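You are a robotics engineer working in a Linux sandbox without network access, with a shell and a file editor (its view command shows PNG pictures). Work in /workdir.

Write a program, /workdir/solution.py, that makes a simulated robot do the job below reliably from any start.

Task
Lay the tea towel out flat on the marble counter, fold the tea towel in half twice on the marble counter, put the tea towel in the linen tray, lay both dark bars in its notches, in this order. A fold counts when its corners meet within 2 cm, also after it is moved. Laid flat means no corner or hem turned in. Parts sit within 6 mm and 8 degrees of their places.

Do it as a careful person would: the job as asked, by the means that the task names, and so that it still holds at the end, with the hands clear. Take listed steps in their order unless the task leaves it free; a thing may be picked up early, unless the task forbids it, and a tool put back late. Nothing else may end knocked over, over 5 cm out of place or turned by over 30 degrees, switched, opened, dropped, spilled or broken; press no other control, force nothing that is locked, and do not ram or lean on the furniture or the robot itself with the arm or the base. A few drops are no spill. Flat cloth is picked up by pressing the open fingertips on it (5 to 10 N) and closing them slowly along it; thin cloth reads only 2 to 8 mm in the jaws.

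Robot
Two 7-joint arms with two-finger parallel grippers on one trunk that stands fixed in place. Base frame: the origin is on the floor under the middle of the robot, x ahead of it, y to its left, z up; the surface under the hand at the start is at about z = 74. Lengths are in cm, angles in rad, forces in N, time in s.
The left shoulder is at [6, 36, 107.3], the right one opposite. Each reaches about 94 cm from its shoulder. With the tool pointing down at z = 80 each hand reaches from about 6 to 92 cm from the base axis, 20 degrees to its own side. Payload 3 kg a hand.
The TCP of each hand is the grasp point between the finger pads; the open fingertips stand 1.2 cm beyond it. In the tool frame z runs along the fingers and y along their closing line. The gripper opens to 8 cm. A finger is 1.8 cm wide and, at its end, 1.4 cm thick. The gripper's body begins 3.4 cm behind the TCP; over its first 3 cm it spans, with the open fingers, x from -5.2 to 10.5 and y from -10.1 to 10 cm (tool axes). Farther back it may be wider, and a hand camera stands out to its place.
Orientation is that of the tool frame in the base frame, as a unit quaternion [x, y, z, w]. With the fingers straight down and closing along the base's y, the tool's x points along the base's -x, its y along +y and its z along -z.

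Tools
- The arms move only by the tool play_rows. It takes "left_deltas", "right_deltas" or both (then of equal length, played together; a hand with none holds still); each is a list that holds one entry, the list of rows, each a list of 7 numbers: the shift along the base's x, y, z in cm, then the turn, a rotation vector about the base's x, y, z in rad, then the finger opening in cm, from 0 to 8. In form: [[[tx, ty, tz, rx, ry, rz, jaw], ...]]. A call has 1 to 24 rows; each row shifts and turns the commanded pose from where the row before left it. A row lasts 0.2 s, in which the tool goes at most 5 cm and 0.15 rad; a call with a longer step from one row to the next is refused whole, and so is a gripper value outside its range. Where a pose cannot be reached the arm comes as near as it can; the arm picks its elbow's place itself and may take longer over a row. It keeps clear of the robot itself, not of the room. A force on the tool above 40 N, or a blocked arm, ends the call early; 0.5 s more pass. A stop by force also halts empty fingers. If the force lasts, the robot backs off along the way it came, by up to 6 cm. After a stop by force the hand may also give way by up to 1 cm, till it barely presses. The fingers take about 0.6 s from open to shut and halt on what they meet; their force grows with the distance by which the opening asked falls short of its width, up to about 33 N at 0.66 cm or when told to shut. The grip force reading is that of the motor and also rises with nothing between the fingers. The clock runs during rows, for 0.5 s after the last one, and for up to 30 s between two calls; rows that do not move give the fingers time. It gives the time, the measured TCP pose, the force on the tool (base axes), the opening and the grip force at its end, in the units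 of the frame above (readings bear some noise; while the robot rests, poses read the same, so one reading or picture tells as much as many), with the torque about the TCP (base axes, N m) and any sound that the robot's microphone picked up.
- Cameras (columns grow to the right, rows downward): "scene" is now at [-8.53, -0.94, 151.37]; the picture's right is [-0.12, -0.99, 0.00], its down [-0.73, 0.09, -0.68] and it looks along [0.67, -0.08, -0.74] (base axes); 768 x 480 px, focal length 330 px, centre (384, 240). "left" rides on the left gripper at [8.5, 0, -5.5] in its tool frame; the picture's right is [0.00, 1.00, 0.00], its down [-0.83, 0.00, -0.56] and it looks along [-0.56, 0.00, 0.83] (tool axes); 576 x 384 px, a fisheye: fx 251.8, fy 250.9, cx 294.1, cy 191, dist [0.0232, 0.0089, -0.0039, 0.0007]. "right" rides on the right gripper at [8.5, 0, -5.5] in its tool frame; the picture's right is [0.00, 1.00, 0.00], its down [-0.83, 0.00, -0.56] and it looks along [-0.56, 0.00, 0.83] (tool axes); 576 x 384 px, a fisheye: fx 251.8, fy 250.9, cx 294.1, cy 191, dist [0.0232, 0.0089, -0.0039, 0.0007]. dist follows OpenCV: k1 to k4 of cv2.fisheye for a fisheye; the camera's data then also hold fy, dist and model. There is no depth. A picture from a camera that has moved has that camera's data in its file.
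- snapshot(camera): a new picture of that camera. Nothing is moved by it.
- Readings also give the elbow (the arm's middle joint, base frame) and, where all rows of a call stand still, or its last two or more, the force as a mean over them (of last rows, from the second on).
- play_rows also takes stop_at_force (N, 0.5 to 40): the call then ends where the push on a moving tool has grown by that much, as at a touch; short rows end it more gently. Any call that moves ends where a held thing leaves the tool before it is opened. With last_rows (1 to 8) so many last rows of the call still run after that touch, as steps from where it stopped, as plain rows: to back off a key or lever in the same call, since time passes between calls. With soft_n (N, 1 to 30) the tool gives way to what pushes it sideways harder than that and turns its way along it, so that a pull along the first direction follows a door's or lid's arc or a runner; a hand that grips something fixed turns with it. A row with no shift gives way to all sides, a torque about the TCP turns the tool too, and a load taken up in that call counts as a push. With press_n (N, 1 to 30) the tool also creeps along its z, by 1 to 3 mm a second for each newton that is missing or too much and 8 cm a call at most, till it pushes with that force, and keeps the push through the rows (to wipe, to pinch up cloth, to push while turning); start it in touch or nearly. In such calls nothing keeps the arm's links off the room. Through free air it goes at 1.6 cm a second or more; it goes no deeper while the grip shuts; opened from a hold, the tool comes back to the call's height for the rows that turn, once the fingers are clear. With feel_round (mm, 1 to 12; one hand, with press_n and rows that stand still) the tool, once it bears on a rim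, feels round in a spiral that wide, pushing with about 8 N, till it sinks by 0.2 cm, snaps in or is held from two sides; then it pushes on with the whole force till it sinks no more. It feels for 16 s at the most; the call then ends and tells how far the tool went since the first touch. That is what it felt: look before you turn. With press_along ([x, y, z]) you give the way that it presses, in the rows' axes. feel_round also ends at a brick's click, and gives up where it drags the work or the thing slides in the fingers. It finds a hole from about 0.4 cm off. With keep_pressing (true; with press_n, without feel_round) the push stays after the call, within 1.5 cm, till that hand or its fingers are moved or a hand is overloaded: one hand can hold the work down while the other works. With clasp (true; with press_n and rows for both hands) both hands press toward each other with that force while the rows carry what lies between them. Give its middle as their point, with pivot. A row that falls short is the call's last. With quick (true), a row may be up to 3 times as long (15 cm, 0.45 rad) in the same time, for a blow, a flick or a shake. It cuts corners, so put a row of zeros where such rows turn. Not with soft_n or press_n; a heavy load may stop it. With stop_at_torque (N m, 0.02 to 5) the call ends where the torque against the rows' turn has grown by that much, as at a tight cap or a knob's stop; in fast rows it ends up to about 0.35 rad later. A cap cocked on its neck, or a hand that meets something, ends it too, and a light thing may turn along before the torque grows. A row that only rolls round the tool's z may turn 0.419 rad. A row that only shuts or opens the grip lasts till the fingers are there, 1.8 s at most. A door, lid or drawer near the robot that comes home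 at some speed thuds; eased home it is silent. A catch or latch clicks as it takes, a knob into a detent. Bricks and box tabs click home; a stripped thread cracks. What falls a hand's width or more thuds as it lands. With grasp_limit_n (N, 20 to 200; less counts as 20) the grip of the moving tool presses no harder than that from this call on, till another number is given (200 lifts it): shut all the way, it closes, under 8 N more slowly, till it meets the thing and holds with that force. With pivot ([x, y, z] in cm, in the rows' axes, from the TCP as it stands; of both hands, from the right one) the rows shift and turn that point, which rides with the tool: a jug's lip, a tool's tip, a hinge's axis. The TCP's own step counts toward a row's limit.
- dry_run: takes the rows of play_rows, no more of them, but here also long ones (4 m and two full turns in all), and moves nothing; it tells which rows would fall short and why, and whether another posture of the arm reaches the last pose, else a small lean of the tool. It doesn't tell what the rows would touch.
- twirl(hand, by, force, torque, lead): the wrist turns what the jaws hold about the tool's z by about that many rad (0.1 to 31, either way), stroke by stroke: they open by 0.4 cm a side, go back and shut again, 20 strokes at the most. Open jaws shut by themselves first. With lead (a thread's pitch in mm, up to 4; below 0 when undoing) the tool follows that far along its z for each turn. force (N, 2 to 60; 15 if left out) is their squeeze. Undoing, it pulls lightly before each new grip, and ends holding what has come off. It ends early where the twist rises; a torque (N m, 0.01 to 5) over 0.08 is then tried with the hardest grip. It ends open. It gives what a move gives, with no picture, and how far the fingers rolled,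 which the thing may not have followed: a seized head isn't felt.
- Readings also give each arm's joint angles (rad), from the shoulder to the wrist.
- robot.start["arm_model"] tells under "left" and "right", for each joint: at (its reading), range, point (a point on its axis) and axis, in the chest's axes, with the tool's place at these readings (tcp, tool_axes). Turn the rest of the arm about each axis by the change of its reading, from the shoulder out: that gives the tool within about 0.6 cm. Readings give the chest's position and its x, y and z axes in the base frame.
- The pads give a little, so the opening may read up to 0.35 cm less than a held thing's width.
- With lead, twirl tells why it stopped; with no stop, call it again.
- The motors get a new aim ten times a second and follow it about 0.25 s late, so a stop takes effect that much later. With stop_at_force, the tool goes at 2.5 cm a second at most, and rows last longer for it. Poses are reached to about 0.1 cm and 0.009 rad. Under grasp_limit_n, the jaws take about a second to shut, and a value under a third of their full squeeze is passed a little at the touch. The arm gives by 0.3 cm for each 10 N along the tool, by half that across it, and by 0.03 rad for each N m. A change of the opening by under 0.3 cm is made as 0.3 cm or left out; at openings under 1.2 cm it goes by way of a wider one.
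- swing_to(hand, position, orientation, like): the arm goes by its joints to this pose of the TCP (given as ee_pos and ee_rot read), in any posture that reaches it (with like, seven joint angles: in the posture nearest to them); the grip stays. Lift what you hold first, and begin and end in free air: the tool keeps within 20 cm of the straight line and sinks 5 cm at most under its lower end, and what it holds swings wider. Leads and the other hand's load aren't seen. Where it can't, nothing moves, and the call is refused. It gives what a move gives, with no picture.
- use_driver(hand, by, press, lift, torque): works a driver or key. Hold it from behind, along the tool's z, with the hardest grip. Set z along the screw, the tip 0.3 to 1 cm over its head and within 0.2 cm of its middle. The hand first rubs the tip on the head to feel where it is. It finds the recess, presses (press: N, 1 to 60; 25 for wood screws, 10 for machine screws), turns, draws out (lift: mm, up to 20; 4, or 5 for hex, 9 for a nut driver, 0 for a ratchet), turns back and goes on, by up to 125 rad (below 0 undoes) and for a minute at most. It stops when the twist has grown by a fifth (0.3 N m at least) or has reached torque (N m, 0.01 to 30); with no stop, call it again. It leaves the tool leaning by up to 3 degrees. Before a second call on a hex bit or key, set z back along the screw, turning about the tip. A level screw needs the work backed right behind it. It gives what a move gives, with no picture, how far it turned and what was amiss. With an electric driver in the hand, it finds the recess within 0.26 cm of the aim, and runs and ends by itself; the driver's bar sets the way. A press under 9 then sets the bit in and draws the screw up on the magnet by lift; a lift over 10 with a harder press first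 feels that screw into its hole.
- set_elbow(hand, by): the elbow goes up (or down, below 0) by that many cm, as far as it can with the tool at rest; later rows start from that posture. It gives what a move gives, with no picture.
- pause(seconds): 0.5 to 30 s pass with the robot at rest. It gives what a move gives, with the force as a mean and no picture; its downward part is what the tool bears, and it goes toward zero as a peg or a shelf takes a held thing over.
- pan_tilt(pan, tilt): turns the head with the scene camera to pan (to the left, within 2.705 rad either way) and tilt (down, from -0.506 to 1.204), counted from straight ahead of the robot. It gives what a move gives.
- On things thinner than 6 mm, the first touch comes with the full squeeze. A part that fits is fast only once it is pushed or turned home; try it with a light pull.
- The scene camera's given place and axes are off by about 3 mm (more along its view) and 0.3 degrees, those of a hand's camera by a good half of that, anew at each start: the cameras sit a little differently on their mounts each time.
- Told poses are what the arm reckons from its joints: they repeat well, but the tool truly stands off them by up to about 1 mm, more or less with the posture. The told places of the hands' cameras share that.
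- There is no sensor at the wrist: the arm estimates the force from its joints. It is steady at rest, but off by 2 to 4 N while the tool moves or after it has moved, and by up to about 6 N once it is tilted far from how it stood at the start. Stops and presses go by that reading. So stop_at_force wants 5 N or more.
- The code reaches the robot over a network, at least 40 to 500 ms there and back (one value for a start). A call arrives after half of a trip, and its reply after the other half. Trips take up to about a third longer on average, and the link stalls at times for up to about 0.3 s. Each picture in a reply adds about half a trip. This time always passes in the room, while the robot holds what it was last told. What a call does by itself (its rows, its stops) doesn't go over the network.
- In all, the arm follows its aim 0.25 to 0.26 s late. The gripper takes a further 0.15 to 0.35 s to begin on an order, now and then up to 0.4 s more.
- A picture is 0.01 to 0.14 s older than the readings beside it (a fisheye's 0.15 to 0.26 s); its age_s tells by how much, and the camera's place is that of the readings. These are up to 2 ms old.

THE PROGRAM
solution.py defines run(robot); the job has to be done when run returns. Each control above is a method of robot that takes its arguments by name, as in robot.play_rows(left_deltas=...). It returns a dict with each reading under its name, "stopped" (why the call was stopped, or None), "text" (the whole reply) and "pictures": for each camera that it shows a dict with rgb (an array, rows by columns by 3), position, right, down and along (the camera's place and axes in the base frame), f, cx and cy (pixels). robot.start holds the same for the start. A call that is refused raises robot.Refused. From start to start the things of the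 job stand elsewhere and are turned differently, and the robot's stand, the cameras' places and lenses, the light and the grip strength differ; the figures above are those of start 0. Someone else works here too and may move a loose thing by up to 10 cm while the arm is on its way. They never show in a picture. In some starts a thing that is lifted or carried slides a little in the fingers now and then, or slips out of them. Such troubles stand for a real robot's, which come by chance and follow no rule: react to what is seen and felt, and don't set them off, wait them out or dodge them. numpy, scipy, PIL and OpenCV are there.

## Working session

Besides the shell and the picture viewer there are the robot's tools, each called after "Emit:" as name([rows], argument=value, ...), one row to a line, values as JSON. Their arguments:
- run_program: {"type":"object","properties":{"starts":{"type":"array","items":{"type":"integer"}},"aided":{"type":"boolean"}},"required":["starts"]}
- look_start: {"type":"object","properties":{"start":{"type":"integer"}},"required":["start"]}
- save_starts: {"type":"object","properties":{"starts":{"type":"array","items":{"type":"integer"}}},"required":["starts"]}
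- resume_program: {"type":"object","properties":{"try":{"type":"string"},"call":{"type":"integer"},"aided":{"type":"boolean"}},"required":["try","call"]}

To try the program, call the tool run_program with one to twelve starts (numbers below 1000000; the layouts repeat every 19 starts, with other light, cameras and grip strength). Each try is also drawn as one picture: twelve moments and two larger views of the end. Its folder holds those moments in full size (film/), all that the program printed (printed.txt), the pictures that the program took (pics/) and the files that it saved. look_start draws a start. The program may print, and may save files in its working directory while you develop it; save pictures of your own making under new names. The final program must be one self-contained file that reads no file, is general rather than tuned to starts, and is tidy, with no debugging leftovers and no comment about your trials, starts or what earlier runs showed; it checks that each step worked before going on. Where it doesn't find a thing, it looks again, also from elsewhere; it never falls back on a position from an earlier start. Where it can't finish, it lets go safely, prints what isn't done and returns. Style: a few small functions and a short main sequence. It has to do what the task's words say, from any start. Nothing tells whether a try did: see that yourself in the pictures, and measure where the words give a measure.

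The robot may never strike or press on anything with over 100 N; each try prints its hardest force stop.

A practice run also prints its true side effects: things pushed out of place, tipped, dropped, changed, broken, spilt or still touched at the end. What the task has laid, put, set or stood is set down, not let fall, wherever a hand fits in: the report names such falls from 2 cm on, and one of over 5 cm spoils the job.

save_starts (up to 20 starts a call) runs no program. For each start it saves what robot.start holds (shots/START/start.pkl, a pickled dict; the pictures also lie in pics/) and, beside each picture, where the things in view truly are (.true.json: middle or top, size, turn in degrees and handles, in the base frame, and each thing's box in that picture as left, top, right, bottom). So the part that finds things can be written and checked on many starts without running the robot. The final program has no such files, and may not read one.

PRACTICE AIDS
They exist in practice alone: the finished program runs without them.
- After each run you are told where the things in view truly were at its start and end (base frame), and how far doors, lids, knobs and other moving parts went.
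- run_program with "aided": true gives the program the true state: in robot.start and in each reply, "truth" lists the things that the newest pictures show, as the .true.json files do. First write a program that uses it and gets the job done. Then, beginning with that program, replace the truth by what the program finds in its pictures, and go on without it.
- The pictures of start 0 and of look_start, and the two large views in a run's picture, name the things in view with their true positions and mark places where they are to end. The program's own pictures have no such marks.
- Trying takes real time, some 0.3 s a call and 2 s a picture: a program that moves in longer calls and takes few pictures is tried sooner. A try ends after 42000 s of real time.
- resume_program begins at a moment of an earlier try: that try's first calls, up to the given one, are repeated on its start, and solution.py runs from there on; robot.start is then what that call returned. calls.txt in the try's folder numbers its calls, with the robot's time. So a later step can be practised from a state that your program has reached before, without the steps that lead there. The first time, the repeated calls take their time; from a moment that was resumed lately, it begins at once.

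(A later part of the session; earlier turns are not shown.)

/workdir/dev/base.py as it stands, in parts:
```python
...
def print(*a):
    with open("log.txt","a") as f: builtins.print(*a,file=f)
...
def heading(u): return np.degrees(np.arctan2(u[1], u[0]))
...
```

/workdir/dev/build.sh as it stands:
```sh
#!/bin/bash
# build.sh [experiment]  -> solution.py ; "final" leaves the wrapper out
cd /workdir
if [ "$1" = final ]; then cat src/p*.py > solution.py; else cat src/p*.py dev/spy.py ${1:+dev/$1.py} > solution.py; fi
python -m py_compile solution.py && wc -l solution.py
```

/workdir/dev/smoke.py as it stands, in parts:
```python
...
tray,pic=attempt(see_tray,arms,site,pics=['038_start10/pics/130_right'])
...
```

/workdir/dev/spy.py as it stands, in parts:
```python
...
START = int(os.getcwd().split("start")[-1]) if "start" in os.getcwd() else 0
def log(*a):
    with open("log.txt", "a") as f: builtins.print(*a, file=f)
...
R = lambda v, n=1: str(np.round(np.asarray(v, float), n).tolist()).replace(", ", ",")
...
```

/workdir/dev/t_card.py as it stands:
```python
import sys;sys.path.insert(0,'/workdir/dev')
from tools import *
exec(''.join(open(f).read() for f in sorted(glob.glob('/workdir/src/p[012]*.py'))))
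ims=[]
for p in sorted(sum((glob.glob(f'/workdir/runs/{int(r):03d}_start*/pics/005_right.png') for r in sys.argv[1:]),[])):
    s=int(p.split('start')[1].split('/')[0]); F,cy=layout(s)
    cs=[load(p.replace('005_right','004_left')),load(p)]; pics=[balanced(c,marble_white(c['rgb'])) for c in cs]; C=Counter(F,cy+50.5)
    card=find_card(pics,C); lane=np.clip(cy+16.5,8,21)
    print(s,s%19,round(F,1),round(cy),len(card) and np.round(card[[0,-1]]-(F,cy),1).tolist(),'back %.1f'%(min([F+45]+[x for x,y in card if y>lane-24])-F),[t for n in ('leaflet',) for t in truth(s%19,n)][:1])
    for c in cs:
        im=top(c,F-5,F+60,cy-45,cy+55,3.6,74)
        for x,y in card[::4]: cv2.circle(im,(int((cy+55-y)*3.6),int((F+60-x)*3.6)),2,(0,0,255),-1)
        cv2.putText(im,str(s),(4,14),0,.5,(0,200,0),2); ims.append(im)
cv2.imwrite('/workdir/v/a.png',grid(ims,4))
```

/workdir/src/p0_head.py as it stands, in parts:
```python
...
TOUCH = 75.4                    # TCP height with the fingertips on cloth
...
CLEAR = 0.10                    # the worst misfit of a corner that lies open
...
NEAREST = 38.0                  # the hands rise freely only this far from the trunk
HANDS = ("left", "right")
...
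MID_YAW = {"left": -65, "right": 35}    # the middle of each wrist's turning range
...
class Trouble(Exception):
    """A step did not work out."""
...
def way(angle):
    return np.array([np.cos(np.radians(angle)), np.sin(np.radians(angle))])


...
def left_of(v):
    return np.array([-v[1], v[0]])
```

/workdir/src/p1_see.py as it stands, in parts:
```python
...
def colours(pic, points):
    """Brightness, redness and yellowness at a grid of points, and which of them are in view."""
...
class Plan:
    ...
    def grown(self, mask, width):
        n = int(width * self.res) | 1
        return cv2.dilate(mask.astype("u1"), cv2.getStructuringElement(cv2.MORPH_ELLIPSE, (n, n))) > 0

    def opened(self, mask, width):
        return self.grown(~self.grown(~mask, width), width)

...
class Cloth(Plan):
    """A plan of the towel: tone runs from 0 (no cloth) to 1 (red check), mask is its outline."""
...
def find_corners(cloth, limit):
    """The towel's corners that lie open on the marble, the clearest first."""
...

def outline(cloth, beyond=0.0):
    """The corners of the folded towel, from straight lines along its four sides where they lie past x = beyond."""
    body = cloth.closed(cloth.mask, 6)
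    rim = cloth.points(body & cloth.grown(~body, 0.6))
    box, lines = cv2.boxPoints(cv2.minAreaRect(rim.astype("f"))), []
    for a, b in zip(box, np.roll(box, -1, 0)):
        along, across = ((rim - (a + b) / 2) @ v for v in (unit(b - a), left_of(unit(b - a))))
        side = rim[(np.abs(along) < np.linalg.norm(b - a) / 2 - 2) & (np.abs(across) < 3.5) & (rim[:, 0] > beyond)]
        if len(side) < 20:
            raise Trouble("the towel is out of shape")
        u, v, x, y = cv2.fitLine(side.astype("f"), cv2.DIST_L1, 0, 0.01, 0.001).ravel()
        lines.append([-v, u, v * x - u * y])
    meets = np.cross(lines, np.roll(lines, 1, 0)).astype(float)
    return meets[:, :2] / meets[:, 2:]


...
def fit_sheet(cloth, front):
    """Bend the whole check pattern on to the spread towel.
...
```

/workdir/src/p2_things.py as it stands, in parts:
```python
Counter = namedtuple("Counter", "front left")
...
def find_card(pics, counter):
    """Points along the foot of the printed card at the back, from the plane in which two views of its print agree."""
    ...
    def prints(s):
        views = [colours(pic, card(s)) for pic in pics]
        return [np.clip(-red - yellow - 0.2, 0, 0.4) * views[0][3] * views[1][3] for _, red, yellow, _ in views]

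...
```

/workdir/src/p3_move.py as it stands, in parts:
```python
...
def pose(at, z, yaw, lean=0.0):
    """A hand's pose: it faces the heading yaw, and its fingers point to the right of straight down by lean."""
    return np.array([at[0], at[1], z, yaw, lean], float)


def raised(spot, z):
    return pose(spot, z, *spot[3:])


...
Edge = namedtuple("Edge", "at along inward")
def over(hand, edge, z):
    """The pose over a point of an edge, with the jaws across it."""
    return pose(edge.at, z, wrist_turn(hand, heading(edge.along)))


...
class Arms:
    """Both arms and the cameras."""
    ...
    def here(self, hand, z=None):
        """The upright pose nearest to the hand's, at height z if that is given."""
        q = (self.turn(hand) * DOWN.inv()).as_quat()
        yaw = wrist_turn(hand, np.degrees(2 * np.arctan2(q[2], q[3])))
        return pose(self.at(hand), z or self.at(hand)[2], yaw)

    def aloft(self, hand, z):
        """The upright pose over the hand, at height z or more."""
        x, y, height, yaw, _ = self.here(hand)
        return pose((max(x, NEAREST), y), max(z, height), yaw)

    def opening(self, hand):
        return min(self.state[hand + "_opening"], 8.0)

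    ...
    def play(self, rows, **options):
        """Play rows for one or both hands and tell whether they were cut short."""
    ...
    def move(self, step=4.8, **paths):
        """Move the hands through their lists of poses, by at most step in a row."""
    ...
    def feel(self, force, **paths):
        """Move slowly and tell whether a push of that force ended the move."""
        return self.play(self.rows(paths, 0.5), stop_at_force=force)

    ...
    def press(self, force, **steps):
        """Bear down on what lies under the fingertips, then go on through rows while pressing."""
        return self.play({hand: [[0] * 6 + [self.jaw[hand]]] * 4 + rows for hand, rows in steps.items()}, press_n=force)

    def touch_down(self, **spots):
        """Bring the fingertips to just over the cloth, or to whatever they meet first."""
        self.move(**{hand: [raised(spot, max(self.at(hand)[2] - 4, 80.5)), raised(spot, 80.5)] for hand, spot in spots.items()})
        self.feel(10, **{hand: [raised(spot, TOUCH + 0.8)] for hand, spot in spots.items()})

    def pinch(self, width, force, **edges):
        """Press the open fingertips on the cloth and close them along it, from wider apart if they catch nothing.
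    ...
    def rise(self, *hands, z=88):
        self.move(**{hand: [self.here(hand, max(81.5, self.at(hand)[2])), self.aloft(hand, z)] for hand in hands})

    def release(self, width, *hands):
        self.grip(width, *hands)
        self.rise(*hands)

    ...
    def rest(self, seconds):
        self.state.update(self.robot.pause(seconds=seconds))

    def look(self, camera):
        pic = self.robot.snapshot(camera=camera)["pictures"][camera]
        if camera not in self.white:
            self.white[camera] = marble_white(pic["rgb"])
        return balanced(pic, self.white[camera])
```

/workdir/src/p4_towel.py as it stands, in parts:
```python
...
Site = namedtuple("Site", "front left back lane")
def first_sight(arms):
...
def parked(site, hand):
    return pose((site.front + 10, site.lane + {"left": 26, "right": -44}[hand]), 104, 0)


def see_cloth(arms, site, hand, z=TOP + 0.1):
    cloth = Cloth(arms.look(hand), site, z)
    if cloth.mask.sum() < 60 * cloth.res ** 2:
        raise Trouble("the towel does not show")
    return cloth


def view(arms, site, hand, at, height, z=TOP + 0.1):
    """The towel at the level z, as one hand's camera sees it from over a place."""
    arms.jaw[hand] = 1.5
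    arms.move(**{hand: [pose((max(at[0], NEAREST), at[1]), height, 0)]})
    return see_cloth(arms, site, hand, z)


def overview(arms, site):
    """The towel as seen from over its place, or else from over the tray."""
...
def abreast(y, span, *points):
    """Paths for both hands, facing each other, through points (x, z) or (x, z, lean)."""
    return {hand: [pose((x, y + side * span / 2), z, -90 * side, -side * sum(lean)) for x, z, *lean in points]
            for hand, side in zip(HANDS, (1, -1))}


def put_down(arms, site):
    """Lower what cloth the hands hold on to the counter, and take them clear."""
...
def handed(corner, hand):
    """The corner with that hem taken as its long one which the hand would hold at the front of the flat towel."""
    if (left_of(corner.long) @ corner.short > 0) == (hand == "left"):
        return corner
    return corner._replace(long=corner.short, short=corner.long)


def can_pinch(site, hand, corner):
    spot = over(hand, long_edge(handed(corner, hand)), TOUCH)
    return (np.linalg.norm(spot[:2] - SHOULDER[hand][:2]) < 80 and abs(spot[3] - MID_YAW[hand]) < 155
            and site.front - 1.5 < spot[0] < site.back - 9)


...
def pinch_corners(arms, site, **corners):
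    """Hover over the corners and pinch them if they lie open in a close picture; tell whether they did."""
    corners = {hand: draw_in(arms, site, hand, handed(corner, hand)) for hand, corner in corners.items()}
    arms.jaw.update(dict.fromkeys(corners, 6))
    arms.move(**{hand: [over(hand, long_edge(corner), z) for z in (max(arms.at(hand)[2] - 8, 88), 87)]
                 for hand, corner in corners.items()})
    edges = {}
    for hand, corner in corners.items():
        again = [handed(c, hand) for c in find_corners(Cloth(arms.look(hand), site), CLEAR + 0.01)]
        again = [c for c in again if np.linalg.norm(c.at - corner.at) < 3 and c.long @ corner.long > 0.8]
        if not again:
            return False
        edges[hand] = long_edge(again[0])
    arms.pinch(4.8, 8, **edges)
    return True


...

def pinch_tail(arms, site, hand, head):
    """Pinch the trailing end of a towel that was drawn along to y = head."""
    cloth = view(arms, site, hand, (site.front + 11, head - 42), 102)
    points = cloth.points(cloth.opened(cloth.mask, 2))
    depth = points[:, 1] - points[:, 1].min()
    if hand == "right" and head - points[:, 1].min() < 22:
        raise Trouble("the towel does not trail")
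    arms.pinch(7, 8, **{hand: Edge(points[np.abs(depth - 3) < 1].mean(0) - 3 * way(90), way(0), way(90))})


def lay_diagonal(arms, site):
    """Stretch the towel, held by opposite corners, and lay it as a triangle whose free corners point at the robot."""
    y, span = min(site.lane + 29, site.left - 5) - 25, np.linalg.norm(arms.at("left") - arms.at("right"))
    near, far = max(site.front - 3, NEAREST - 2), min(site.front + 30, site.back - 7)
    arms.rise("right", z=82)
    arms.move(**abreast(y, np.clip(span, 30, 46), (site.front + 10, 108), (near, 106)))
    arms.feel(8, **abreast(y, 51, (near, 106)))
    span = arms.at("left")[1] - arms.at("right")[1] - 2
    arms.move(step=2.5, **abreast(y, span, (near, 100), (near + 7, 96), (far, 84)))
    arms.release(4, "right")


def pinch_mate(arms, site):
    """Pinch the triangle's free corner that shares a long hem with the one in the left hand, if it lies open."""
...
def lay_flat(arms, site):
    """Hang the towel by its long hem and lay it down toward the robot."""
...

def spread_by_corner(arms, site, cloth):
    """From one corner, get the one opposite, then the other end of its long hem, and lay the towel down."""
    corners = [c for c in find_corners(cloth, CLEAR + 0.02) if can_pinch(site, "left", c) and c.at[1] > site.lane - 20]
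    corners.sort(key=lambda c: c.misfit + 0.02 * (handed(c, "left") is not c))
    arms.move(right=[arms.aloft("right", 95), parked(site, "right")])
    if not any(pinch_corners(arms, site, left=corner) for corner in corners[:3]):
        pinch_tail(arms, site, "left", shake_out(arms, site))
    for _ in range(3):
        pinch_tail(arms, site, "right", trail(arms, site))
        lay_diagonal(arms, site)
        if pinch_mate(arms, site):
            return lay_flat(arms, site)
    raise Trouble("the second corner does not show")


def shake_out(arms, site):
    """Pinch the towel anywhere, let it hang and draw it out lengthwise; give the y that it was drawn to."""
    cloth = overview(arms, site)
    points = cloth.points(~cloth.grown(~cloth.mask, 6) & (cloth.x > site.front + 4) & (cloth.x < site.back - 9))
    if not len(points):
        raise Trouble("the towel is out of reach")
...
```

```bash
cd /workdir; grep -h "corners" runs/042_start2/log.txt | head -2 | cut -c1-200; grep -h "   corners" runs/043_start100/log.txt | head -1 | cut -c1-200; python dev/chir.py 43 44
```

```text
   corners [([47.2, 24.7], -48, (0, 1), 0.039), ([78.1, 35.6], -119, (0, 0), 0.09), ([51.9, 18.6], 34, (0, 0), 0.092), ([70.8, 38.3], -27, (0, 0), 0.14)]
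   corners [([54.8, 4.4], 94, (1, 0), 0.11), ([41.8, 31.4], -53, (0, 0), 0.11), ([70.9, 46.5], -112, (0, 0), 0.131), ([49.0, 11.1], 70, (0, 0), 0.133)]
   corners [([55.1, 23.8], -61, 16, 0.053), ([86.8, 28.2], -108, 164, 0.103), ([58.5, 16.7], 23, 128, 0.103), ([80.5, 32.8], -57, -126, 0.133)]
043_start100 8 far c2 4.3 R 0.103
043_start100 8 far c0 8.0 L 0.103
043_start100 10 close c0 7.9 R 0.086
043_start100 10 close c2 4.6 R 0.117
043_start101 8 far c0 7.8 L 0.061
043_start101 8 far c2 5.1 L 0.084
043_start101 8 far c3 9.9 L 0.09
043_start101 10 close c0 1.2 R 0.092
043_start101 10 close c2 6.1 R 0.095
043_start101 10 close c0 7.7 R 0.105
043_start102 8 far c2 5.2 R 0.075
043_start102 8 far c0 8.0 R 0.101
043_start102 8 far c3 3.2 L 0.114
043_start102 10 close c0 0.2 R 0.058
043_start102 10 close c0 8.4 L 0.098
043_start102 10 close c2 6.5 R 0.099
043_start103 10 close c0 0.1 R 0.065
043_start103 10 close c0 7.6 L 0.118
043_start105 8 far c2 5.2 R 0.095
043_start105 8 far c0 7.6 L 0.107
043_start105 10 close c1 7.8 R 0.084
043_start105 10 close c2 7.4 R 0.101
043_start105 10 close c3 3.9 L 0.117
043_start106 8 far c2 6.7 L 0.062
043_start106 8 far c0 7.5 R 0.085
043_start106 10 close c0 7.9 R 0.09
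043_start106 10 close c2 8.0 L 0.092
043_start106 10 close c0 0.2 R 0.095
044_start100 8 far c0 8.0 L 0.102
044_start100 8 far c2 4.5 R 0.103
044_start100 11 close c0 8.0 R 0.088
044_start100 11 close c2 4.6 R 0.115
044_start101 8 far c0 7.8 L 0.062
044_start101 8 far c2 5.2 L 0.083
044_start101 8 far c3 9.9 L 0.091
044_start101 11 close c0 1.1 R 0.092
044_start101 11 close c2 6.1 R 0.095
044_start101 11 close c0 7.7 R 0.105
044_start102 8 far c2 5.4 R 0.075
044_start102 8 far c0 8.0 R 0.099
044_start102 8 far c3 3.1 L 0.114
044_start102 11 close c0 0.2 R 0.057
044_start102 11 close c2 6.7 R 0.098
044_start102 11 close c0 8.5 L 0.099
044_start102 11 close c3 3.8 R 0.117
044_start104 8 far c0 7.4 L 0.082
044_start104 8 far c2 4.8 L 0.116
044_start105 8 far c2 5.1 R 0.094
044_start105 8 far c0 7.5 L 0.108
044_start105 8 far c3 6.3 L 0.119
044_start105 11 close c1 7.9 R 0.083
044_start105 11 close c2 7.6 R 0.101
044_start106 8 far c2 6.7 L 0.062
044_start106 8 far c0 7.5 R 0.085
044_start106 11 close c0 8.1 R 0.09
044_start106 11 close c2 8.1 L 0.094
('close', 'false', 'L', 0.07) 1
('close', 'false', 'L', 0.09) 3
('close', 'false', 'L', 0.1) 4
('close', 'false', 'L', 0.11) 12
('close', 'false', 'L', 0.12) 12
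('close', 'false', 'R', 0.07) 1
('close', 'false', 'R', 0.09) 6
('close', 'false', 'R', 0.1) 9
('close', 'false', 'R', 0.11) 9
('close', 'false', 'R', 0.12) 6
('close', np.False_) 25
('close', np.True_) 60
('far', 'false', 'L', 0.06) 1
('far', 'false', 'L', 0.07) 1
('far', 'false', 'L', 0.08) 1
('far', 'false', 'L', 0.09) 4
('far', 'false', 'L', 0.1) 11
('far', 'false', 'L', 0.11) 25
('far', 'false', 'L', 0.12) 20
('far', 'false', 'R', 0.07) 3
('far', 'false', 'R', 0.08) 4
('far', 'false', 'R', 0.09) 7
('far', 'false', 'R', 0.1) 11
('far', 'false', 'R', 0.11) 7
('far', 'false', 'R', 0.12) 10
('far', np.False_) 13
('far', np.True_) 67
start ok close 6
start ok far 12
```

```bash
cd /workdir; cp -r src old/src_1630; python - <<'E'
import re
p='src/p4_towel.py'; s=open(p).read()
def swap(name,new):
    global s
    m=re.search(r'^def '+name+r'\(.*?(?=^\S|\Z)',s.replace('def '+name+'(','def '+name+'(',1),re.S|re.M) 
    i=s.index('def '+name+'('); j=s.find('\n\n\n',i); j=len(s) if j<0 else j+3
    s=s[:i]+(new.strip('\n')+'\n\n\n' if new else '')+s[j:]
swap('survey','''
def look_with_both(arms, x, y, z):
    arms.move(left=[pose((x, y + 22), z, 0)], right=[pose((x, y - 22), z, 0)])
    arms.rest(0.5)
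    return [arms.look(hand) for hand in HANDS]


def survey(arms):
    """The marble's edges, how far back it is free, and the y of the middle of the towel's place."""
    rough = first_sight(arms)
    fronts = [seen.front for seen in map(find_counter, look_with_both(arms, rough.front + 11, rough.left - 50, 107))
              if seen and abs(seen.front - rough.front - 1.5) < 2.5]
    counter = Counter(max(fronts, default=rough.front + 1.5) + 0.25, rough.left)
    card = find_card(look_with_both(arms, counter.front + 23, counter.left - 46, 116), counter)
    lane = np.clip(counter.left - 34, 8, 21)
    back = min([counter.front + 45] + [x for x, y in card if y > lane - 24])
    return Site(*counter, max(back, counter.front + 30), lane)
''')
swap('trail','''
def pinch_tip(arms, hand, cloth, outward, width):
    """Pinch the part of the towel that stands out farthest in a direction."""
    along = way(MID_YAW[hand] + (heading(outward) - MID_YAW[hand]) % 180 - 90)
    edge = Edge(tip_of(cloth, outward)[0], along, -outward)
    arms.move(**{hand: [over(hand, edge, max(arms.at(hand)[2] - 8, 92))]})
    arms.pinch(width, 8, **{hand: edge})


def pinch_flap(arms, site, cloth):
    """Pinch one of the narrowest tips of the towel's outline with the left hand."""
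    tips = [(outward, *tip_of(cloth, outward)) for outward in map(way, range(0, 360, 15))]
    tips = [(area * np.random.uniform(1, 1.5), outward) for outward, (x, y), area in tips
            if site.front + 1 - 2 * outward[0] < x < site.back - 9 and site.lane - 24 < y < site.left - 3]
    if not tips:
        return fetch_towel(arms, site, cloth)
    pinch_tip(arms, "left", cloth, min(tips, key=lambda tip: tip[0])[1], 5)


def fetch_towel(arms, site, cloth):
    """Pinch a towel that has strayed from its place anywhere, to bring it back."""
    points = cloth.points(~cloth.grown(~cloth.mask, 3) & (cloth.x > site.front + 1))
    if not len(points):
        raise Trouble("the towel is out of reach")
    at = points[np.argmin(np.linalg.norm(points - points.mean(0) - np.random.normal(0, 2, 2), axis=1))]
    hand = "left" if at[1] > site.lane - 20 else "right"
    arms.move(**{other: [pose((max(at[0], NEAREST), at[1]), 100, 0) if other == hand else parked(site, other)] for other in HANDS})
    arms.pinch(6, 8, **{hand: Edge(at, way(0), np.zeros(2))})
    arms.rise(hand, z=122)
    raise Trouble("the towel has to come back to its place")


def shake(arms):
    pass


def trail(arms, site):
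    """Hang the towel from the left hand and draw it along the counter, so that its lowest corner trails behind."""
    x, end = site.front + 13, min(site.left - 4, site.lane + 28)
    arms.move(left=[pose((x, arms.at("left")[1]), 104, arms.here("left")[3]), pose((x, end - 39), 138, -90),
                    pose((x, end - 54), 136, -90)], right=[parked(site, "right")] * 3)
    shake(arms)
    arms.rest(1)
    arms.move(step=3, left=[pose((x, end - 50), 132, -90), pose((x, end - 21), 122, -90), pose((x, end), 101, -90)])
''')
swap('pinch_tail','''
def pinch_tail(arms, site):
    """Pinch the trailing end with the right hand, after making room for it where the trail is short."""
    head = arms.at("left")
    cloth = view(arms, site, "right", (site.front + 11, head[1] - 42), 102)
    lack = 24 - head[1] + tip_of(cloth, way(-90))[0][1]
    if lack > 0:
        arms.move(step=3, left=[pose(head[:2] + (0, min(lack, 14)), max(head[2] - lack - 4, 82), -90)])
        cloth = see_cloth(arms, site, "right")
    if arms.at("left")[1] - tip_of(cloth, way(-90))[0][1] < 21:
        raise Trouble("the towel does not trail")
    pinch_tip(arms, "right", cloth, way(-90), 7)
''')
swap('lay_diagonal','''
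def lay_diagonal(arms, site):
    """Stretch the towel, held by opposite corners, and lay it as a triangle whose free corners point at the robot."""
    y, span = min(site.lane + 29, site.left - 5) - 25, np.clip(np.linalg.norm(arms.at("left") - arms.at("right")), 27.5, 46)
    near, far = max(site.front - 3, NEAREST - 2), min(site.front + 30, site.back - 7)
    arms.rise("right", z=82)
    arms.move(**abreast(y, span, (site.front + 10, 108), (near, 106)))
    arms.feel(8, **abreast(y, 51, (near, 106)))
    span = arms.at("left")[1] - arms.at("right")[1] - 2
    arms.move(step=2.5, **abreast(y, span, (near, 100), (near + 7, 96), (far, 84)))
    arms.release(4, "right")
''')
swap('spread_by_corner','''
def spread_by_corner(arms, site, cloth):
    """From one corner, get the one opposite, then the other end of its long hem, and lay the towel down.

    Where a corner does not show, the towel is left stretched out, which brings others to light.
    """
    corners = [c for c in find_corners(cloth, CLEAR + 0.02) if can_pinch(site, "left", c) and c.at[1] > site.lane - 20]
    corners.sort(key=lambda c: c.misfit + 0.02 * (handed(c, "left") is not c) + 0.002 * c.at[0])
    arms.move(right=[arms.aloft("right", 95), parked(site, "right")])
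    by_corner = any(pinch_corners(arms, site, left=corner) for corner in corners[:3])
    if not by_corner:
        pinch_flap(arms, site, overview(arms, site))
    trail(arms, site)
    pinch_tail(arms, site)
    lay_diagonal(arms, site)
    if by_corner and pinch_mate(arms, site):
        lay_flat(arms, site)
    else:
        arms.release(4, "left")
''')
swap('shake_out','')
s=s.replace("find_corners(Cloth(arms.look(hand), site), CLEAR + 0.01)]","find_corners(Cloth(arms.look(hand), site), CLEAR)]")
open(p,'w').write(s.rstrip('\n')+'\n')
p='src/p1_see.py'; s=open(p).read()
s=s.replace('''def outline(cloth''','''def tip_of(cloth, outward):
    """The point of the towel that stands out farthest in a direction, and the area of its last 5 cm."""
    points = cloth.points(cloth.opened(cloth.mask, 2))
    depth = (points @ outward).max() - points @ outward
    band = points[np.abs(depth - 3) < 1]
    aside = np.abs((band - points[depth.argmin()]) @ left_of(outward))
    return band[aside < aside.min() + 7].mean(0) + 3 * outward, (depth < 5).sum() / cloth.res ** 2


def outline(cloth''')
open(p,'w').write(s)
p='src/p2_things.py'; s=open(p).read()
s=s.replace("views = [colours(pic, card(s)) for pic in pics]",'views = [colours({**pic, "log": pic["log"][:250]}, card(s)) for pic in pics]')
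open(p,'w').write(s)
E
cat > dev/g1.py <<'E'


def centre_of(robot): 
    t=[t for t in robot.truth if t["name"]=="tea towel"][0]; return np.array(t["own_corners"])
def slide(arms, force, step, **strokes):
    arms.jaw.update(dict.fromkeys(strokes, 8))
    arms.move(**{hand: [raised(start, 82)] for hand, (start, _) in strokes.items()})
    arms.touch_down(**{hand: start for hand, (start, _) in strokes.items()})
    before = centre_of(arms.robot)
    arms.press(force, **arms.rows({hand: [raised(end, arms.at(hand)[2])] for hand, (_, end) in strokes.items()}, step))
    log("   SLIDE", force, step, R(next(iter(strokes.values()))[1][:2] - next(iter(strokes.values()))[0][:2]), R((centre_of(arms.robot) - before)[:, :2]), R(arms.state["left_force"]), R(arms.state["right_force"]))
    arms.move(**{hand: [arms.here(hand, 81)] for hand in strokes})
def shake(arms):
    arms.rest(0.5)
    before = centre_of(arms.robot)[:, 2]
    for kind, rows in (("z", [[0, 0, s, 0, 0, 0, 0] for s in (10, -14, 14, -14, 14, -14, 4)]), ("y", [[0, s, 0, 0, 0, 0, 0] for s in (7, -14, 14, -14, 14, -7)]))[::1 if START % 4 == 1 else -1]:
        arms.play({"left": rows}, quick=True); arms.rest(0.7)
        log("   SHAKE", kind, R(before), R(centre_of(arms.robot)[:, 2]), arms.opening("left")); before = centre_of(arms.robot)[:, 2]
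def trial(robot):
    global shake
    arms = Arms(robot)
    site = survey(arms)
    if START % 2:
        cloth = overview(arms, site)
        try: fetch_towel(arms, site, cloth)
        except Trouble: put_down(arms, site)
        for _ in range(4):
            cloth, sheet = overview(arms, site), None
            with suppress(Trouble): sheet = fit_sheet(cloth, site.front)
            if sheet and sheet.misfit < 0.1: return
            try: spread_by_corner(arms, site, cloth)
            except Trouble as trouble: print(trouble); put_down(arms, site)
        overview(arms, site)
        return
    shake = lambda arms: None
    for _ in range(3):
        cloth, sheet = overview(arms, site), None
        with suppress(Trouble): sheet = fit_sheet(cloth, site.front)
        if sheet and sheet.misfit < 0.1: break
        try: spread_by_corner(arms, site, cloth)
        except Trouble as trouble: print(trouble); put_down(arms, site)
    else: return
    for force, step in ((4, 1.4), (7, 1.4), (10, 1.4), (4, 0.5), (7, 0.5), (10, 0.5)):
        for dx in (-6, 6):
            T = centre_of(robot); c = T[:, :2].mean(0); x = c[0] + (-6 if dx < 0 else 10)
            slide(arms, force, step, **{hand: (pose((x, c[1] + 14 * side), TOUCH, 0), pose((x + dx, c[1] + 14 * side), TOUCH, 0)) for hand, side in zip(HANDS, (1, -1))})
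    overview(arms, site)
E
dev/build.sh g1; cat dev/smoke2.py
```

```text
1275 solution.py
s=open('/workdir/dev/smoke.py').read()
exec(s[:s.index("for h in HANDS: arms.white")]); exec(s[s.index("def attempt"):s.index("a='016_start10")])
f.pics=['/workdir/shots/10/pics/000_left']
shape=np.zeros((42,2)); shape[0]=(65,14); shape[6]=(0.5,22.5); shape[1]=(17.5,0)
sh=Sheet(lambda p,q:(np.polynomial.legendre.legvander2d(np.divide(p,22.5),np.divide(q,17.5),(6,5))@shape).squeeze(),.05,.2)
attempt(smooth,arms,site,sh); attempt(fold_once,arms,site,sh); attempt(lay_flat,arms,site); attempt(lay_diagonal,arms,site)
attempt(draw_in,arms,site,'left',Corner(np.array([45.,30]),way(-90),way(0),0))
cl=attempt(overview,arms,site)
attempt(spread_by_hem,arms,site,cl,sh); attempt(spread_by_corner,arms,site,cl); attempt(shake_out,arms,site); attempt(pinch_tail,arms,site,'left',60)
attempt(lay_in_tray,arms,Pose(np.array([73.,-37]),0),-1)
```

```bash
cd /workdir; sed -i "s/attempt(shake_out,arms,site); attempt(pinch_tail,arms,site,'left',60)/attempt(pinch_flap,arms,site,cl); attempt(fetch_towel,arms,site,cl); attempt(trail,arms,site); attempt(pinch_tail,arms,site); attempt(survey,arms)/" dev/smoke2.py; head -30 dev/smoke.py; python dev/smoke2.py 2>&1 | tail -30
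```

```text
import sys;sys.path.insert(0,'/workdir/dev')
from tools import *
os.chdir('/tmp'); 
if os.path.exists('log.txt'): os.remove('log.txt')
exec(open('/workdir/solution.py').read())
class Fake:
    class Refused(Exception): pass
    def __init__(s):
        s.start=pickle.load(open('/workdir/shots/10/start.pkl','rb')); s.st={k:v for k,v in s.start.items() if k!='pictures'}; s.pics=[]; s.hold=0.5; s.t=0
    def play_rows(s,**k):
        n=set()
        for h in HANDS:
            if h+'_deltas' in k:
                rows=np.array(k[h+'_deltas'][0]); n.add(len(rows)); assert 1<=len(rows)<=24 and rows.shape[1]==7
                assert np.linalg.norm(rows[:,:3],axis=1).max()<=5 and np.linalg.norm(rows[:,3:6],axis=1).max()<=.15 and 0<=rows[:,6].min()<=rows[:,6].max()<=8
                s.st[h+'_ee_pos']=(np.array(s.st[h+'_ee_pos'])+rows[:,:3].sum(0)).tolist(); r=Rotation.from_quat(s.st[h+'_ee_rot'])
                for x in rows: r=Rotation.from_rotvec(x[3:6])*r
                s.st[h+'_ee_rot']=r.as_quat().tolist(); s.st[h+'_opening']=max(rows[-1,6],s.hold)
        assert len(n)==1; s.t+=.2*n.pop()+.5
        return {**s.st,'stopped':None,'t':s.t}
    def pause(s,seconds): return {**s.st,'stopped':None}
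    def snapshot(s,camera):
        p=s.pics.pop(0) if len(s.pics)>1 else s.pics[0]
        return {'pictures':{camera:load(p)}}
f=Fake(); arms=Arms(Spy(f)); site=Site(45.2,51.2,84.5,14.2)
for h in HANDS: arms.white[h]=marble_white(load(glob.glob(f'/workdir/runs/016_start10/pics/00[45]_{h}.png')[0])['rgb'])
def attempt(fn,*a,pics=None):
    if pics: f.pics=['/workdir/runs/'+p for p in pics]
    try:
        r=fn(*a); builtins.print(fn.__name__,'ok',str(r)[:100].replace('\n',' ')); return r
smooth ok None
fold_once ok None
lay_flat ok None
lay_diagonal ok None
draw_in ok Corner(at=array([49., 30.]), long=array([ 6.123234e-17, -1.000000e+00]), short=array([1., 0.]), misf
overview ok <__main__.Cloth object at 0x7fc676c3f230>
spread_by_hem ok False
Traceback (most recent call last):
  File "/workdir/dev/smoke2.py", line 9, in <module>
    attempt(spread_by_hem,arms,site,cl,sh); attempt(spread_by_corner,arms,site,cl); attempt(pinch_flap,arms,site,cl); attempt(fetch_towel,arms,site,cl); attempt(trail,arms,site); attempt(pinch_tail,arms,site); attempt(survey,arms)
                                            ~~~~~~~^^^^^^^^^^^^^^^^^^^^^^^^^^^^^^^
  File "<string>", line 4, in attempt
  File "<string>", line 873, in spread_by_corner
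  File "<string>", line 785, in trail
  File "<string>", line 1243, in shake
  File "<string>", line 1232, in centre_of
TypeError: 'NoneType' object is not iterable
```

```bash
cd /workdir; sed -i "s/^f.pics=/shake=lambda arms:None\nf.pics=/" dev/smoke2.py; python dev/smoke2.py 2>&1 | tail -8
```

```text
spread_by_hem ok False
spread_by_corner ok None
pinch_flap ok None
fetch_towel Trouble the towel has to come back to its place
trail ok None
pinch_tail ok None
g ok Site(front=45.25, left=34.125, back=90.25, lane=np.float64(8.0))
lay_in_tray ok None
```

Emit:
run_program(starts=[43,29,11,13,2,16], aided=true)

```text
start 43: the program ran to its end; ended at 468 s after 192 calls; force stops 0; side effects: none; picture: runs/045_start43/film.png
truly, at the start (base frame, cm): tea towel middle [70.7, 23.5, 76.0], its own corners [[55.2, 24.0, 74.1], [67.8, 17.2, 74.1], [82.7, 29.5, 74.1], [75.2, 29.5, 75.4]], 21% lying open; marble counter top [74.9, -9.0, 74.0], turned 90.0 degrees; linen tray top [73.5, -47.0, 74.8], turned -90.0 degrees; dark bar middle [50.3, -46.6, 74.8], turned -90.0 degrees; dark bar middle [55.4, -50.1, 74.8], turned 94.0 degrees; linen tray middle [73.5, -47.0, 76.3], turned -90.0 degrees; mailer leaflet middle [93.9, 4.0, 88.7], turned -86.0 degrees
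truly, at the end (base frame, cm): tea towel middle [75.3, 11.6, 75.1], its own corners [[75.0, -12.7, 74.5], [70.6, 12.8, 74.4], [77.3, 40.1, 74.1], [66.1, -1.1, 74.1]], 32% lying open; marble counter top [74.9, -9.0, 74.0], turned 90.0 degrees; linen tray top [73.5, -47.0, 74.8], turned -90.0 degrees; dark bar middle [50.3, -46.6, 74.8], turned -90.0 degrees; dark bar middle [55.4, -50.1, 74.8], turned 94.0 degrees; linen tray middle [73.5, -47.0, 76.3], turned -90.0 degrees; mailer leaflet middle [93.9, 4.0, 88.7], turned -86.0 degrees
truly, parts that move: blue mailer left outer wall turns from 90 (shut) to 0 (open) degrees: -0 at the start, -0 to -0 on the way, -0 at the end; blue mailer left front ear turns from 90 (shut) to 0 (open) degrees: -0 at the start, -0 to -0 on the way, -0 at the end; blue mailer front wall turns from 90 (shut) to 0 (open) degrees: -0 at the start, -0 to -0 on the way, -0 at the end; blue mailer right front ear turns from 90 (shut) to 0 (open) degrees: -0 at the start, -0 to -0 on the way, -0 at the end; blue mailer right outer wall turns from 90 (shut) to 0 (open) degrees: -0 at the start, -0 to -0 on the way, -0 at the end; blue mailer right inner wall turns from 90 (shut) to 0 (open) degrees: -0 at the start, -0 to -0 on the way, -0 at the end

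start 29: the program ran to its end; ended at 371 s after 165 calls; force stops 0; side effects: none; picture: runs/045_start29/film.png
truly, at the start (base frame, cm): tea towel middle [63.5, 40.9, 75.9], its own corners [[47.8, 39.8, 74.1], [59.5, 34.5, 74.1], [73.6, 47.8, 74.1], [64.0, 48.0, 74.3]], 23% lying open; marble counter top [74.9, 1.0, 74.0], turned 90.0 degrees; linen tray top [73.5, -37.0, 74.8], turned -90.0 degrees; dark bar middle [47.9, -31.1, 74.8], turned -93.0 degrees; dark bar middle [55.3, -25.4, 74.8], turned 82.0 degrees; linen tray middle [73.5, -37.0, 76.3], turned -90.0 degrees; mailer leaflet middle [92.6, 14.0, 88.7], turned -85.0 degrees
truly, at the end (base frame, cm): tea towel middle [66.7, 17.5, 74.2], its own corners [[84.3, -4.9, 74.1], [83.3, 39.0, 74.1], [49.1, 40.4, 74.1], [49.7, -3.9, 74.1]], 97% lying open; marble counter top [74.9, 1.0, 74.0], turned 90.0 degrees; linen tray top [73.5, -37.0, 74.8], turned -90.0 degrees; dark bar middle [47.9, -31.1, 74.8], turned -93.0 degrees; dark bar middle [55.3, -25.4, 74.8], turned 82.0 degrees; linen tray middle [73.5, -37.0, 76.3], turned -90.0 degrees; mailer leaflet middle [92.6, 14.0, 88.7], turned -85.0 degrees
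truly, parts that move: blue mailer front wall turns from 90 (shut) to 0 (open) degrees: 0 at the start, 0 to 0 on the way, 0 at the end; blue mailer right front ear turns from 90 (shut) to 0 (open) degrees: -0 at the start, -0 to -0 on the way, -0 at the end; blue mailer right outer wall turns from 90 (shut) to 0 (open) degrees: -0 at the start, -0 to -0 on the way, -0 at the end

start 11: the program ran to its end; ended at 253 s after 107 calls; force stops 0; side effects: none; picture: runs/045_start11/film.png
truly, at the start (base frame, cm): tea towel middle [64.5, 23.8, 76.0], its own corners [[48.5, 22.6, 74.1], [63.2, 17.3, 74.1], [74.0, 31.5, 74.1], [65.2, 24.5, 80.3]], 22% lying open; marble counter top [69.9, -14.0, 74.0], turned 90.0 degrees; linen tray top [68.5, -52.0, 74.8], turned -90.0 degrees; dark bar middle [44.4, -38.0, 74.8], turned 82.0 degrees; dark bar middle [49.6, -50.7, 74.8], turned -90.0 degrees; linen tray middle [68.5, -52.0, 76.3], turned -90.0 degrees; grounds drawer middle [51.4, -77.8, 76.3], turned -90.0 degrees
truly, at the end (base frame, cm): tea towel middle [63.3, 8.3, 74.2], its own corners [[79.8, 31.3, 75.0], [80.1, -13.2, 74.1], [46.2, -14.6, 74.6], [45.2, 30.2, 74.1]], 97% lying open; marble counter top [69.9, -14.0, 74.0], turned 90.0 degrees; linen tray top [68.5, -52.0, 74.8], turned -90.0 degrees; dark bar middle [44.4, -38.0, 74.8], turned 82.0 degrees; dark bar middle [49.6, -50.7, 74.8], turned -90.0 degrees; linen tray middle [68.5, -52.0, 76.3], turned -90.0 degrees
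truly, parts that move: blue mailer left front ear turns from 90 (shut) to 0 (open) degrees: -0 at the start, -0 to -0 on the way, -0 at the end; blue mailer front wall turns from 90 (shut) to 0 (open) degrees: 0 at the start, 0 to 0 on the way, 0 at the end; blue mailer right front ear turns from 90 (shut) to 0 (open) degrees: -0 at the start, -0 to -0 on the way, -0 at the end

start 13: the program ran to its end; ended at 283 s after 113 calls; force stops 0; side effects: none; picture: runs/045_start13/film.png
truly, at the start (base frame, cm): tea towel middle [67.9, 36.0, 76.0], its own corners [[52.7, 33.6, 74.1], [67.1, 29.3, 74.1], [78.0, 43.3, 74.1], [72.1, 41.9, 76.0]], 21% lying open; marble counter top [79.9, 1.0, 74.0], turned 90.0 degrees; linen tray top [78.5, -37.0, 74.8], turned -90.0 degrees; dark bar middle [55.4, -30.2, 74.8], turned -90.0 degrees; dark bar middle [60.0, -37.9, 74.8], turned -91.0 degrees; linen tray middle [78.5, -37.0, 76.3], turned -90.0 degrees; wing nut middle [60.0, 57.5, 75.2], turned -120.0 degrees
truly, at the end (base frame, cm): tea towel middle [72.0, 17.1, 74.2], its own corners [[89.3, 39.5, 74.1], [87.8, -4.2, 74.9], [54.7, -5.4, 74.7], [54.3, 39.0, 74.1]], 98% lying open; marble counter top [79.9, 1.0, 74.0], turned 90.0 degrees; linen tray top [78.5, -37.0, 74.8], turned -90.0 degrees; dark bar middle [55.4, -30.2, 74.8], turned -90.0 degrees; dark bar middle [60.0, -37.9, 74.8], turned -91.0 degrees; linen tray middle [78.5, -37.0, 76.3], turned -90.0 degrees; mailer leaflet middle [98.8, 4.7, 88.7], turned -95.0 degrees
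truly, parts that move: blue mailer left front ear turns from 90 (shut) to 0 (open) degrees: -0 at the start, -0 to -0 on the way, -0 at the end; blue mailer front wall turns from 90 (shut) to 0 (open) degrees: 0 at the start, 0 to 0 on the way, 0 at the end

start 2: the program ran to its end; ended at 257 s after 117 calls; force stops 0; side effects: none; picture: runs/045_start2/film.png
truly, at the start (base frame, cm): tea towel middle [63.0, 27.7, 75.9], its own corners [[47.2, 24.6, 74.1], [60.1, 20.1, 74.1], [71.7, 35.6, 74.1], [67.3, 35.6, 74.7]], 21% lying open; marble counter top [69.9, -4.0, 74.0], turned 90.0 degrees; linen tray top [68.5, -42.0, 74.8], turned -90.0 degrees; dark bar middle [45.6, -32.2, 74.8], turned -95.0 degrees; dark bar middle [50.4, -37.3, 74.8], turned -91.0 degrees; linen tray middle [68.5, -42.0, 76.3], turned -90.0 degrees; wing nut middle [50.0, 52.5, 75.2], turned -120.0 degrees
truly, at the end (base frame, cm): tea towel middle [62.7, 10.2, 74.1], its own corners [[44.1, 32.5, 74.1], [46.2, -11.5, 75.3], [79.7, -12.1, 74.1], [79.3, 32.4, 74.1]], 97% lying open; marble counter top [69.9, -4.0, 74.0], turned 90.0 degrees; linen tray top [68.5, -42.0, 74.8], turned -90.0 degrees; dark bar middle [45.6, -32.2, 74.8], turned -95.0 degrees; dark bar middle [50.4, -37.3, 74.8], turned -91.0 degrees; linen tray middle [68.5, -42.0, 76.3], turned -90.0 degrees; mailer leaflet middle [86.4, -1.4, 88.7], turned -93.0 degrees
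truly, parts that move: blue mailer left front ear turns from 90 (shut) to 0 (open) degrees: -0 at the start, -0 to -0 on the way, -0 at the end; blue mailer front wall turns from 90 (shut) to 0 (open) degrees: 0 at the start, 0 to 0 on the way, 0 at the end; blue mailer right front ear turns from 90 (shut) to 0 (open) degrees: -0 at the start, -0 to -0 on the way, -0 at the end; blue mailer right outer wall turns from 90 (shut) to 0 (open) degrees: -0 at the start, -0 to -0 on the way, -0 at the end

start 16: the program ran to its end; ended at 248 s after 107 calls; force stops 0; side effects: none; picture: runs/045_start16/film.png
truly, at the start (base frame, cm): tea towel middle [75.2, 31.7, 76.0], its own corners [[59.0, 34.9, 74.1], [70.8, 25.7, 74.1], [86.5, 34.9, 74.1], [82.3, 37.4, 74.1]], 23% lying open; marble counter top [74.9, -4.0, 74.0], turned 90.0 degrees; linen tray top [73.5, -42.0, 74.8], turned -90.0 degrees; dark bar middle [48.3, -41.7, 74.8], turned -94.0 degrees; dark bar middle [54.2, -33.9, 74.8], turned -98.0 degrees; linen tray middle [73.5, -42.0, 76.3], turned -90.0 degrees; grounds drawer middle [56.4, -67.8, 76.3], turned -90.0 degrees
truly, at the end (base frame, cm): tea towel middle [67.9, 15.5, 74.9], its own corners [[45.0, 28.5, 74.1], [80.4, 7.0, 74.3], [80.0, -3.3, 74.9], [76.3, 37.8, 76.1]], 54% lying open; marble counter top [74.9, -4.0, 74.0], turned 90.0 degrees; linen tray top [73.5, -42.0, 74.8], turned -90.0 degrees; dark bar middle [48.3, -41.7, 74.8], turned -94.0 degrees; dark bar middle [54.2, -33.9, 74.8], turned -98.0 degrees; wing nut middle [55.0, 52.5, 75.2], turned -120.0 degrees; thick washer middle [66.5, 53.5, 74.4], turned -90.0 degrees; wing nut middle [59.5, 59.5, 75.2], turned -70.0 degrees; pusher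 block middle [74.0, 52.5, 75.8], turned -90.0 degrees; linen tray middle [73.5, -42.0, 76.3], turned -90.0 degrees; thick washer middle [67.5, 60.0, 74.4], turned -90.0 degrees; follower disc middle [78.0, 60.0, 75.8], turned -90.0 degrees
truly, parts that move: blue mailer left inner wall turns from 90 (shut) to 0 (open) degrees: -0 at the start, -0 to -0 on the way, -0 at the end; blue mailer left outer wall turns from 90 (shut) to 0 (open) degrees: -0 at the start, -0 to -0 on the way, -0 at the end; blue mailer left front ear turns from 90 (shut) to 0 (open) degrees: -0 at the start, -0 to -0 on the way, -0 at the end
```

```bash
cd /workdir; for d in runs/045_*; do mkdir -p keep/$(basename $d); cp -r $d/pics keep/$(basename $d)/; done; python dev/story.py 45 30; grep -H -E "SLIDE|SHAKE|   survey" runs/045_*/log.txt | sed 's/runs.045_start//; s/.log.txt//'; python dev/t_card.py 45
```

```text
s2 [0] 19:Lc0(2,0.25) ~ 29tail:Rc2(3,0.4) △ 43:Rc1(1,0.25) LAY U1.63@54(0.98)
s11 [0] !16: the held thing left t 17:Lc3(1,0.63) 31:Lc0(2,0.49) ~ 47tail:Rc2(1,0.36) △ 67:Lc3(1,0.22) ~ 82tail:Rc1(2,0.58) △ 96:Rc2(2,0.18) LAY U1.41@107(0.97)
s13 [0] !16: the held thing left t 17:Lc1(6,0.85) 35:Lc0(3,0.67) ~ 52tail:Rc2(2,0.33) △ 70:Lc3(1,0.22) ~ 85tail:Rc1(2,0.3) △ 99:Rc2(1,0.26) LAY U2.00@113(0.98)
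s16 [248] 19:Lc0(2,0.0) 23:Lc0(2,0.32) ~ 33tail:Rc2(2,0.64) △ 53:Lc3(2,0.0) 57:Lc3(2,0.26) ~ 69tail:Rc2(1,0.6) △ DRAW 100:Lc0(5,0.0) 104:Lc0(4,0.1) ~ !105: the held thing left t {held thing left the tool}
s29 [0] !16: the held thing left t 17:Lc3(6,0.64) 40:Lc0(1,0.42) ~ 57tail:Rc1(2,0.22) △ DRAW 86:Lc1(9,0.53) ~ 103tail:Rc3(5,0.0) 107tail:Rc3(1,0.22) △ 125:Lc2(2,0.22) ~ 140tail:Rc0(2,0.25) △ 154:Rc3(1,0.45) LAY U1.41@165(0.97)
s43 [0] !16: the held thing left t 17:Lc3(3,0.73) 35:Lc2(2,0.25) ~ 51tail:Rc0(1,0.48) △ 69:Lc3(2,0.25) ~ 84tail:Rc1(1,0.25) △ 98:Rc2(2,0.76) LAY 116:Lc2(2,0.25) ~ 131tail:Rc0(3,0.7) △ 145:Rc3(2,0.2) LAY 165:Lc2(3,0.2) ~ 181tail:Rc0(3,0.56) △
11:   survey [40.0,37.0,85.0,8.0]
11:   SHAKE y [133.2,97.8,82.1,102.6] [133.2,97.7,82.4,102.4] 0.21
11:   SHAKE z [133.2,97.7,82.4,102.4] [133.2,97.8,82.3,102.5] 0.21
11:   SHAKE y [102.7,82.3,94.1,134.3] [103.6,82.2,93.8,134.2] 0.22
11:   SHAKE z [103.6,82.2,93.8,134.2] [103.3,82.2,93.8,134.3] 0.22
13:   survey [50.5,51.0,91.5,17.0]
13:   SHAKE z [133.5,96.2,88.5,117.6] [137.1,99.8,92.1,121.2] 0.26
13:   SHAKE y [137.1,99.8,92.1,121.2] [137.1,99.8,92.0,121.2] 0.26
13:   SHAKE z [101.7,82.0,95.6,133.9] [105.6,85.1,99.2,137.7] 0.22
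13:   SHAKE y [105.6,85.1,99.2,137.7] [105.6,85.2,99.3,137.7] 0.22
16:   survey [45.5,48.0,80.5,14.0]
2:   survey [40.5,46.5,80.3,12.5]
2:   SLIDE 4 1.4 [-6.0,0.0] [[-2.8,0.5],[-5.9,0.7],[-3.3,-4.4],[-3.0,-1.5]] [1.5,0.7,4.1] [1.0,-1.4,3.9]
2:   SLIDE 4 1.4 [6.0,0.0] [[2.0,-2.6],[6.2,-2.0],[5.3,0.2],[1.9,0.8]] [-1.4,1.0,1.7] [-1.8,-2.1,5.6]
2:   SLIDE 7 1.4 [-6.0,0.0] [[-4.9,0.1],[-5.8,-0.1],[-5.4,0.3],[-5.5,0.1]] [1.4,0.9,8.6] [1.2,-1.0,8.5]
2:   SLIDE 7 1.4 [6.0,0.0] [[2.8,-2.1],[7.2,-1.6],[6.2,0.3],[3.8,0.6]] [-1.6,1.1,6.8] [-3.5,-1.9,8.5]
2:   SLIDE 10 1.4 [-6.0,0.0] [[-2.6,0.0],[-5.7,0.1],[-5.0,0.6],[-6.0,0.1]] [3.8,0.9,8.6] [2.0,0.4,8.8]
2:   SLIDE 10 1.4 [6.0,0.0] [[2.9,0.3],[5.8,-0.1],[5.0,0.0],[6.1,0.0]] [-1.4,0.7,9.6] [-2.8,-0.9,11.1]
2:   SLIDE 4 0.5 [-6.0,0.0] [[-2.7,0.2],[-5.6,0.2],[-4.8,-0.4],[-4.7,-0.2]] [1.0,1.9,3.6] [3.1,-2.2,5.6]
2:   SLIDE 4 0.5 [6.0,0.0] [[3.1,-0.4],[6.0,-0.1],[4.9,0.1],[5.4,0.1]] [-0.7,0.5,4.4] [-0.6,-1.9,5.3]
2:   SLIDE 7 0.5 [-6.0,0.0] [[-3.2,1.0],[-5.7,0.3],[-5.0,-0.6],[-4.1,-0.9]] [2.2,1.2,7.7] [2.9,-2.1,8.2]
2:   SLIDE 7 0.5 [6.0,0.0] [[5.1,0.0],[5.6,0.1],[5.1,0.0],[5.9,0.0]] [-0.2,1.0,5.4] [-1.7,-0.7,7.9]
2:   SLIDE 10 0.5 [-6.0,0.0] [[-5.0,0.0],[-5.6,0.1],[-4.9,0.1],[-5.9,0.2]] [1.9,2.8,10.6] [3.5,-2.3,9.4]
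2:   SLIDE 10 0.5 [6.0,0.0] [[5.1,-0.1],[6.2,0.0],[5.0,0.0],[6.1,-0.1]] [-2.4,1.4,9.5] [-2.9,-1.0,11.6]
29:   survey [45.2,52.2,84.4,18.2]
29:   SHAKE z [127.7,93.2,90.7,119.4] [131.0,96.4,94.0,122.8] 0.39
29:   SHAKE y [131.0,96.4,94.0,122.8] [130.8,96.2,93.9,122.8] 0.39
29:   SHAKE z [102.7,126.4,101.5,89.7] [105.9,129.7,104.8,92.8] 0.2
29:   SHAKE y [105.9,129.7,104.8,92.8] [105.9,129.6,104.7,92.7] 0.2
29:   SHAKE z [82.1,102.5,134.1,97.5] [84.8,105.8,137.3,100.1] 0.25
29:   SHAKE y [84.8,105.8,137.3,100.1] [84.6,105.8,137.3,99.9] 0.25
43:   survey [45.2,41.2,85.8,8.0]
43:   SHAKE y [84.4,103.6,135.4,98.6] [84.3,103.6,135.0,98.4] 0.25
43:   SHAKE z [84.3,103.6,135.0,98.4] [84.4,103.6,135.1,98.4] 0.25
43:   SHAKE y [105.7,82.1,92.6,133.8] [105.5,81.5,92.7,133.8] 0.25
43:   SHAKE z [105.5,81.5,92.7,133.8] [105.7,81.5,92.9,133.8] 0.25
43:   SHAKE y [82.3,109.0,133.6,93.3] [81.9,108.0,133.4,92.8] 0.25
43:   SHAKE z [81.9,108.0,133.4,92.8] [82.1,108.3,133.7,93.1] 0.25
43:   SHAKE y [81.3,107.8,134.1,90.2] [81.3,108.0,134.2,90.6] 0.17
43:   SHAKE z [81.3,108.0,134.2,90.6] [81.3,108.3,134.3,90.6] 0.17
11 11 40.4 -14 0 back 45.0 []
13 13 50.4 1 0 back 45.0 []
16 16 45.4 -4 [[31.7, -18.1], [36.9, 0.0]] back 34.8 []
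2 2 40.4 -4 [[38.1, -16.3], [38.9, 1.9]] back 38.5 []
29 10 45.4 1 0 back 45.0 []
43 5 45.5 -9 0 back 45.0 []
```

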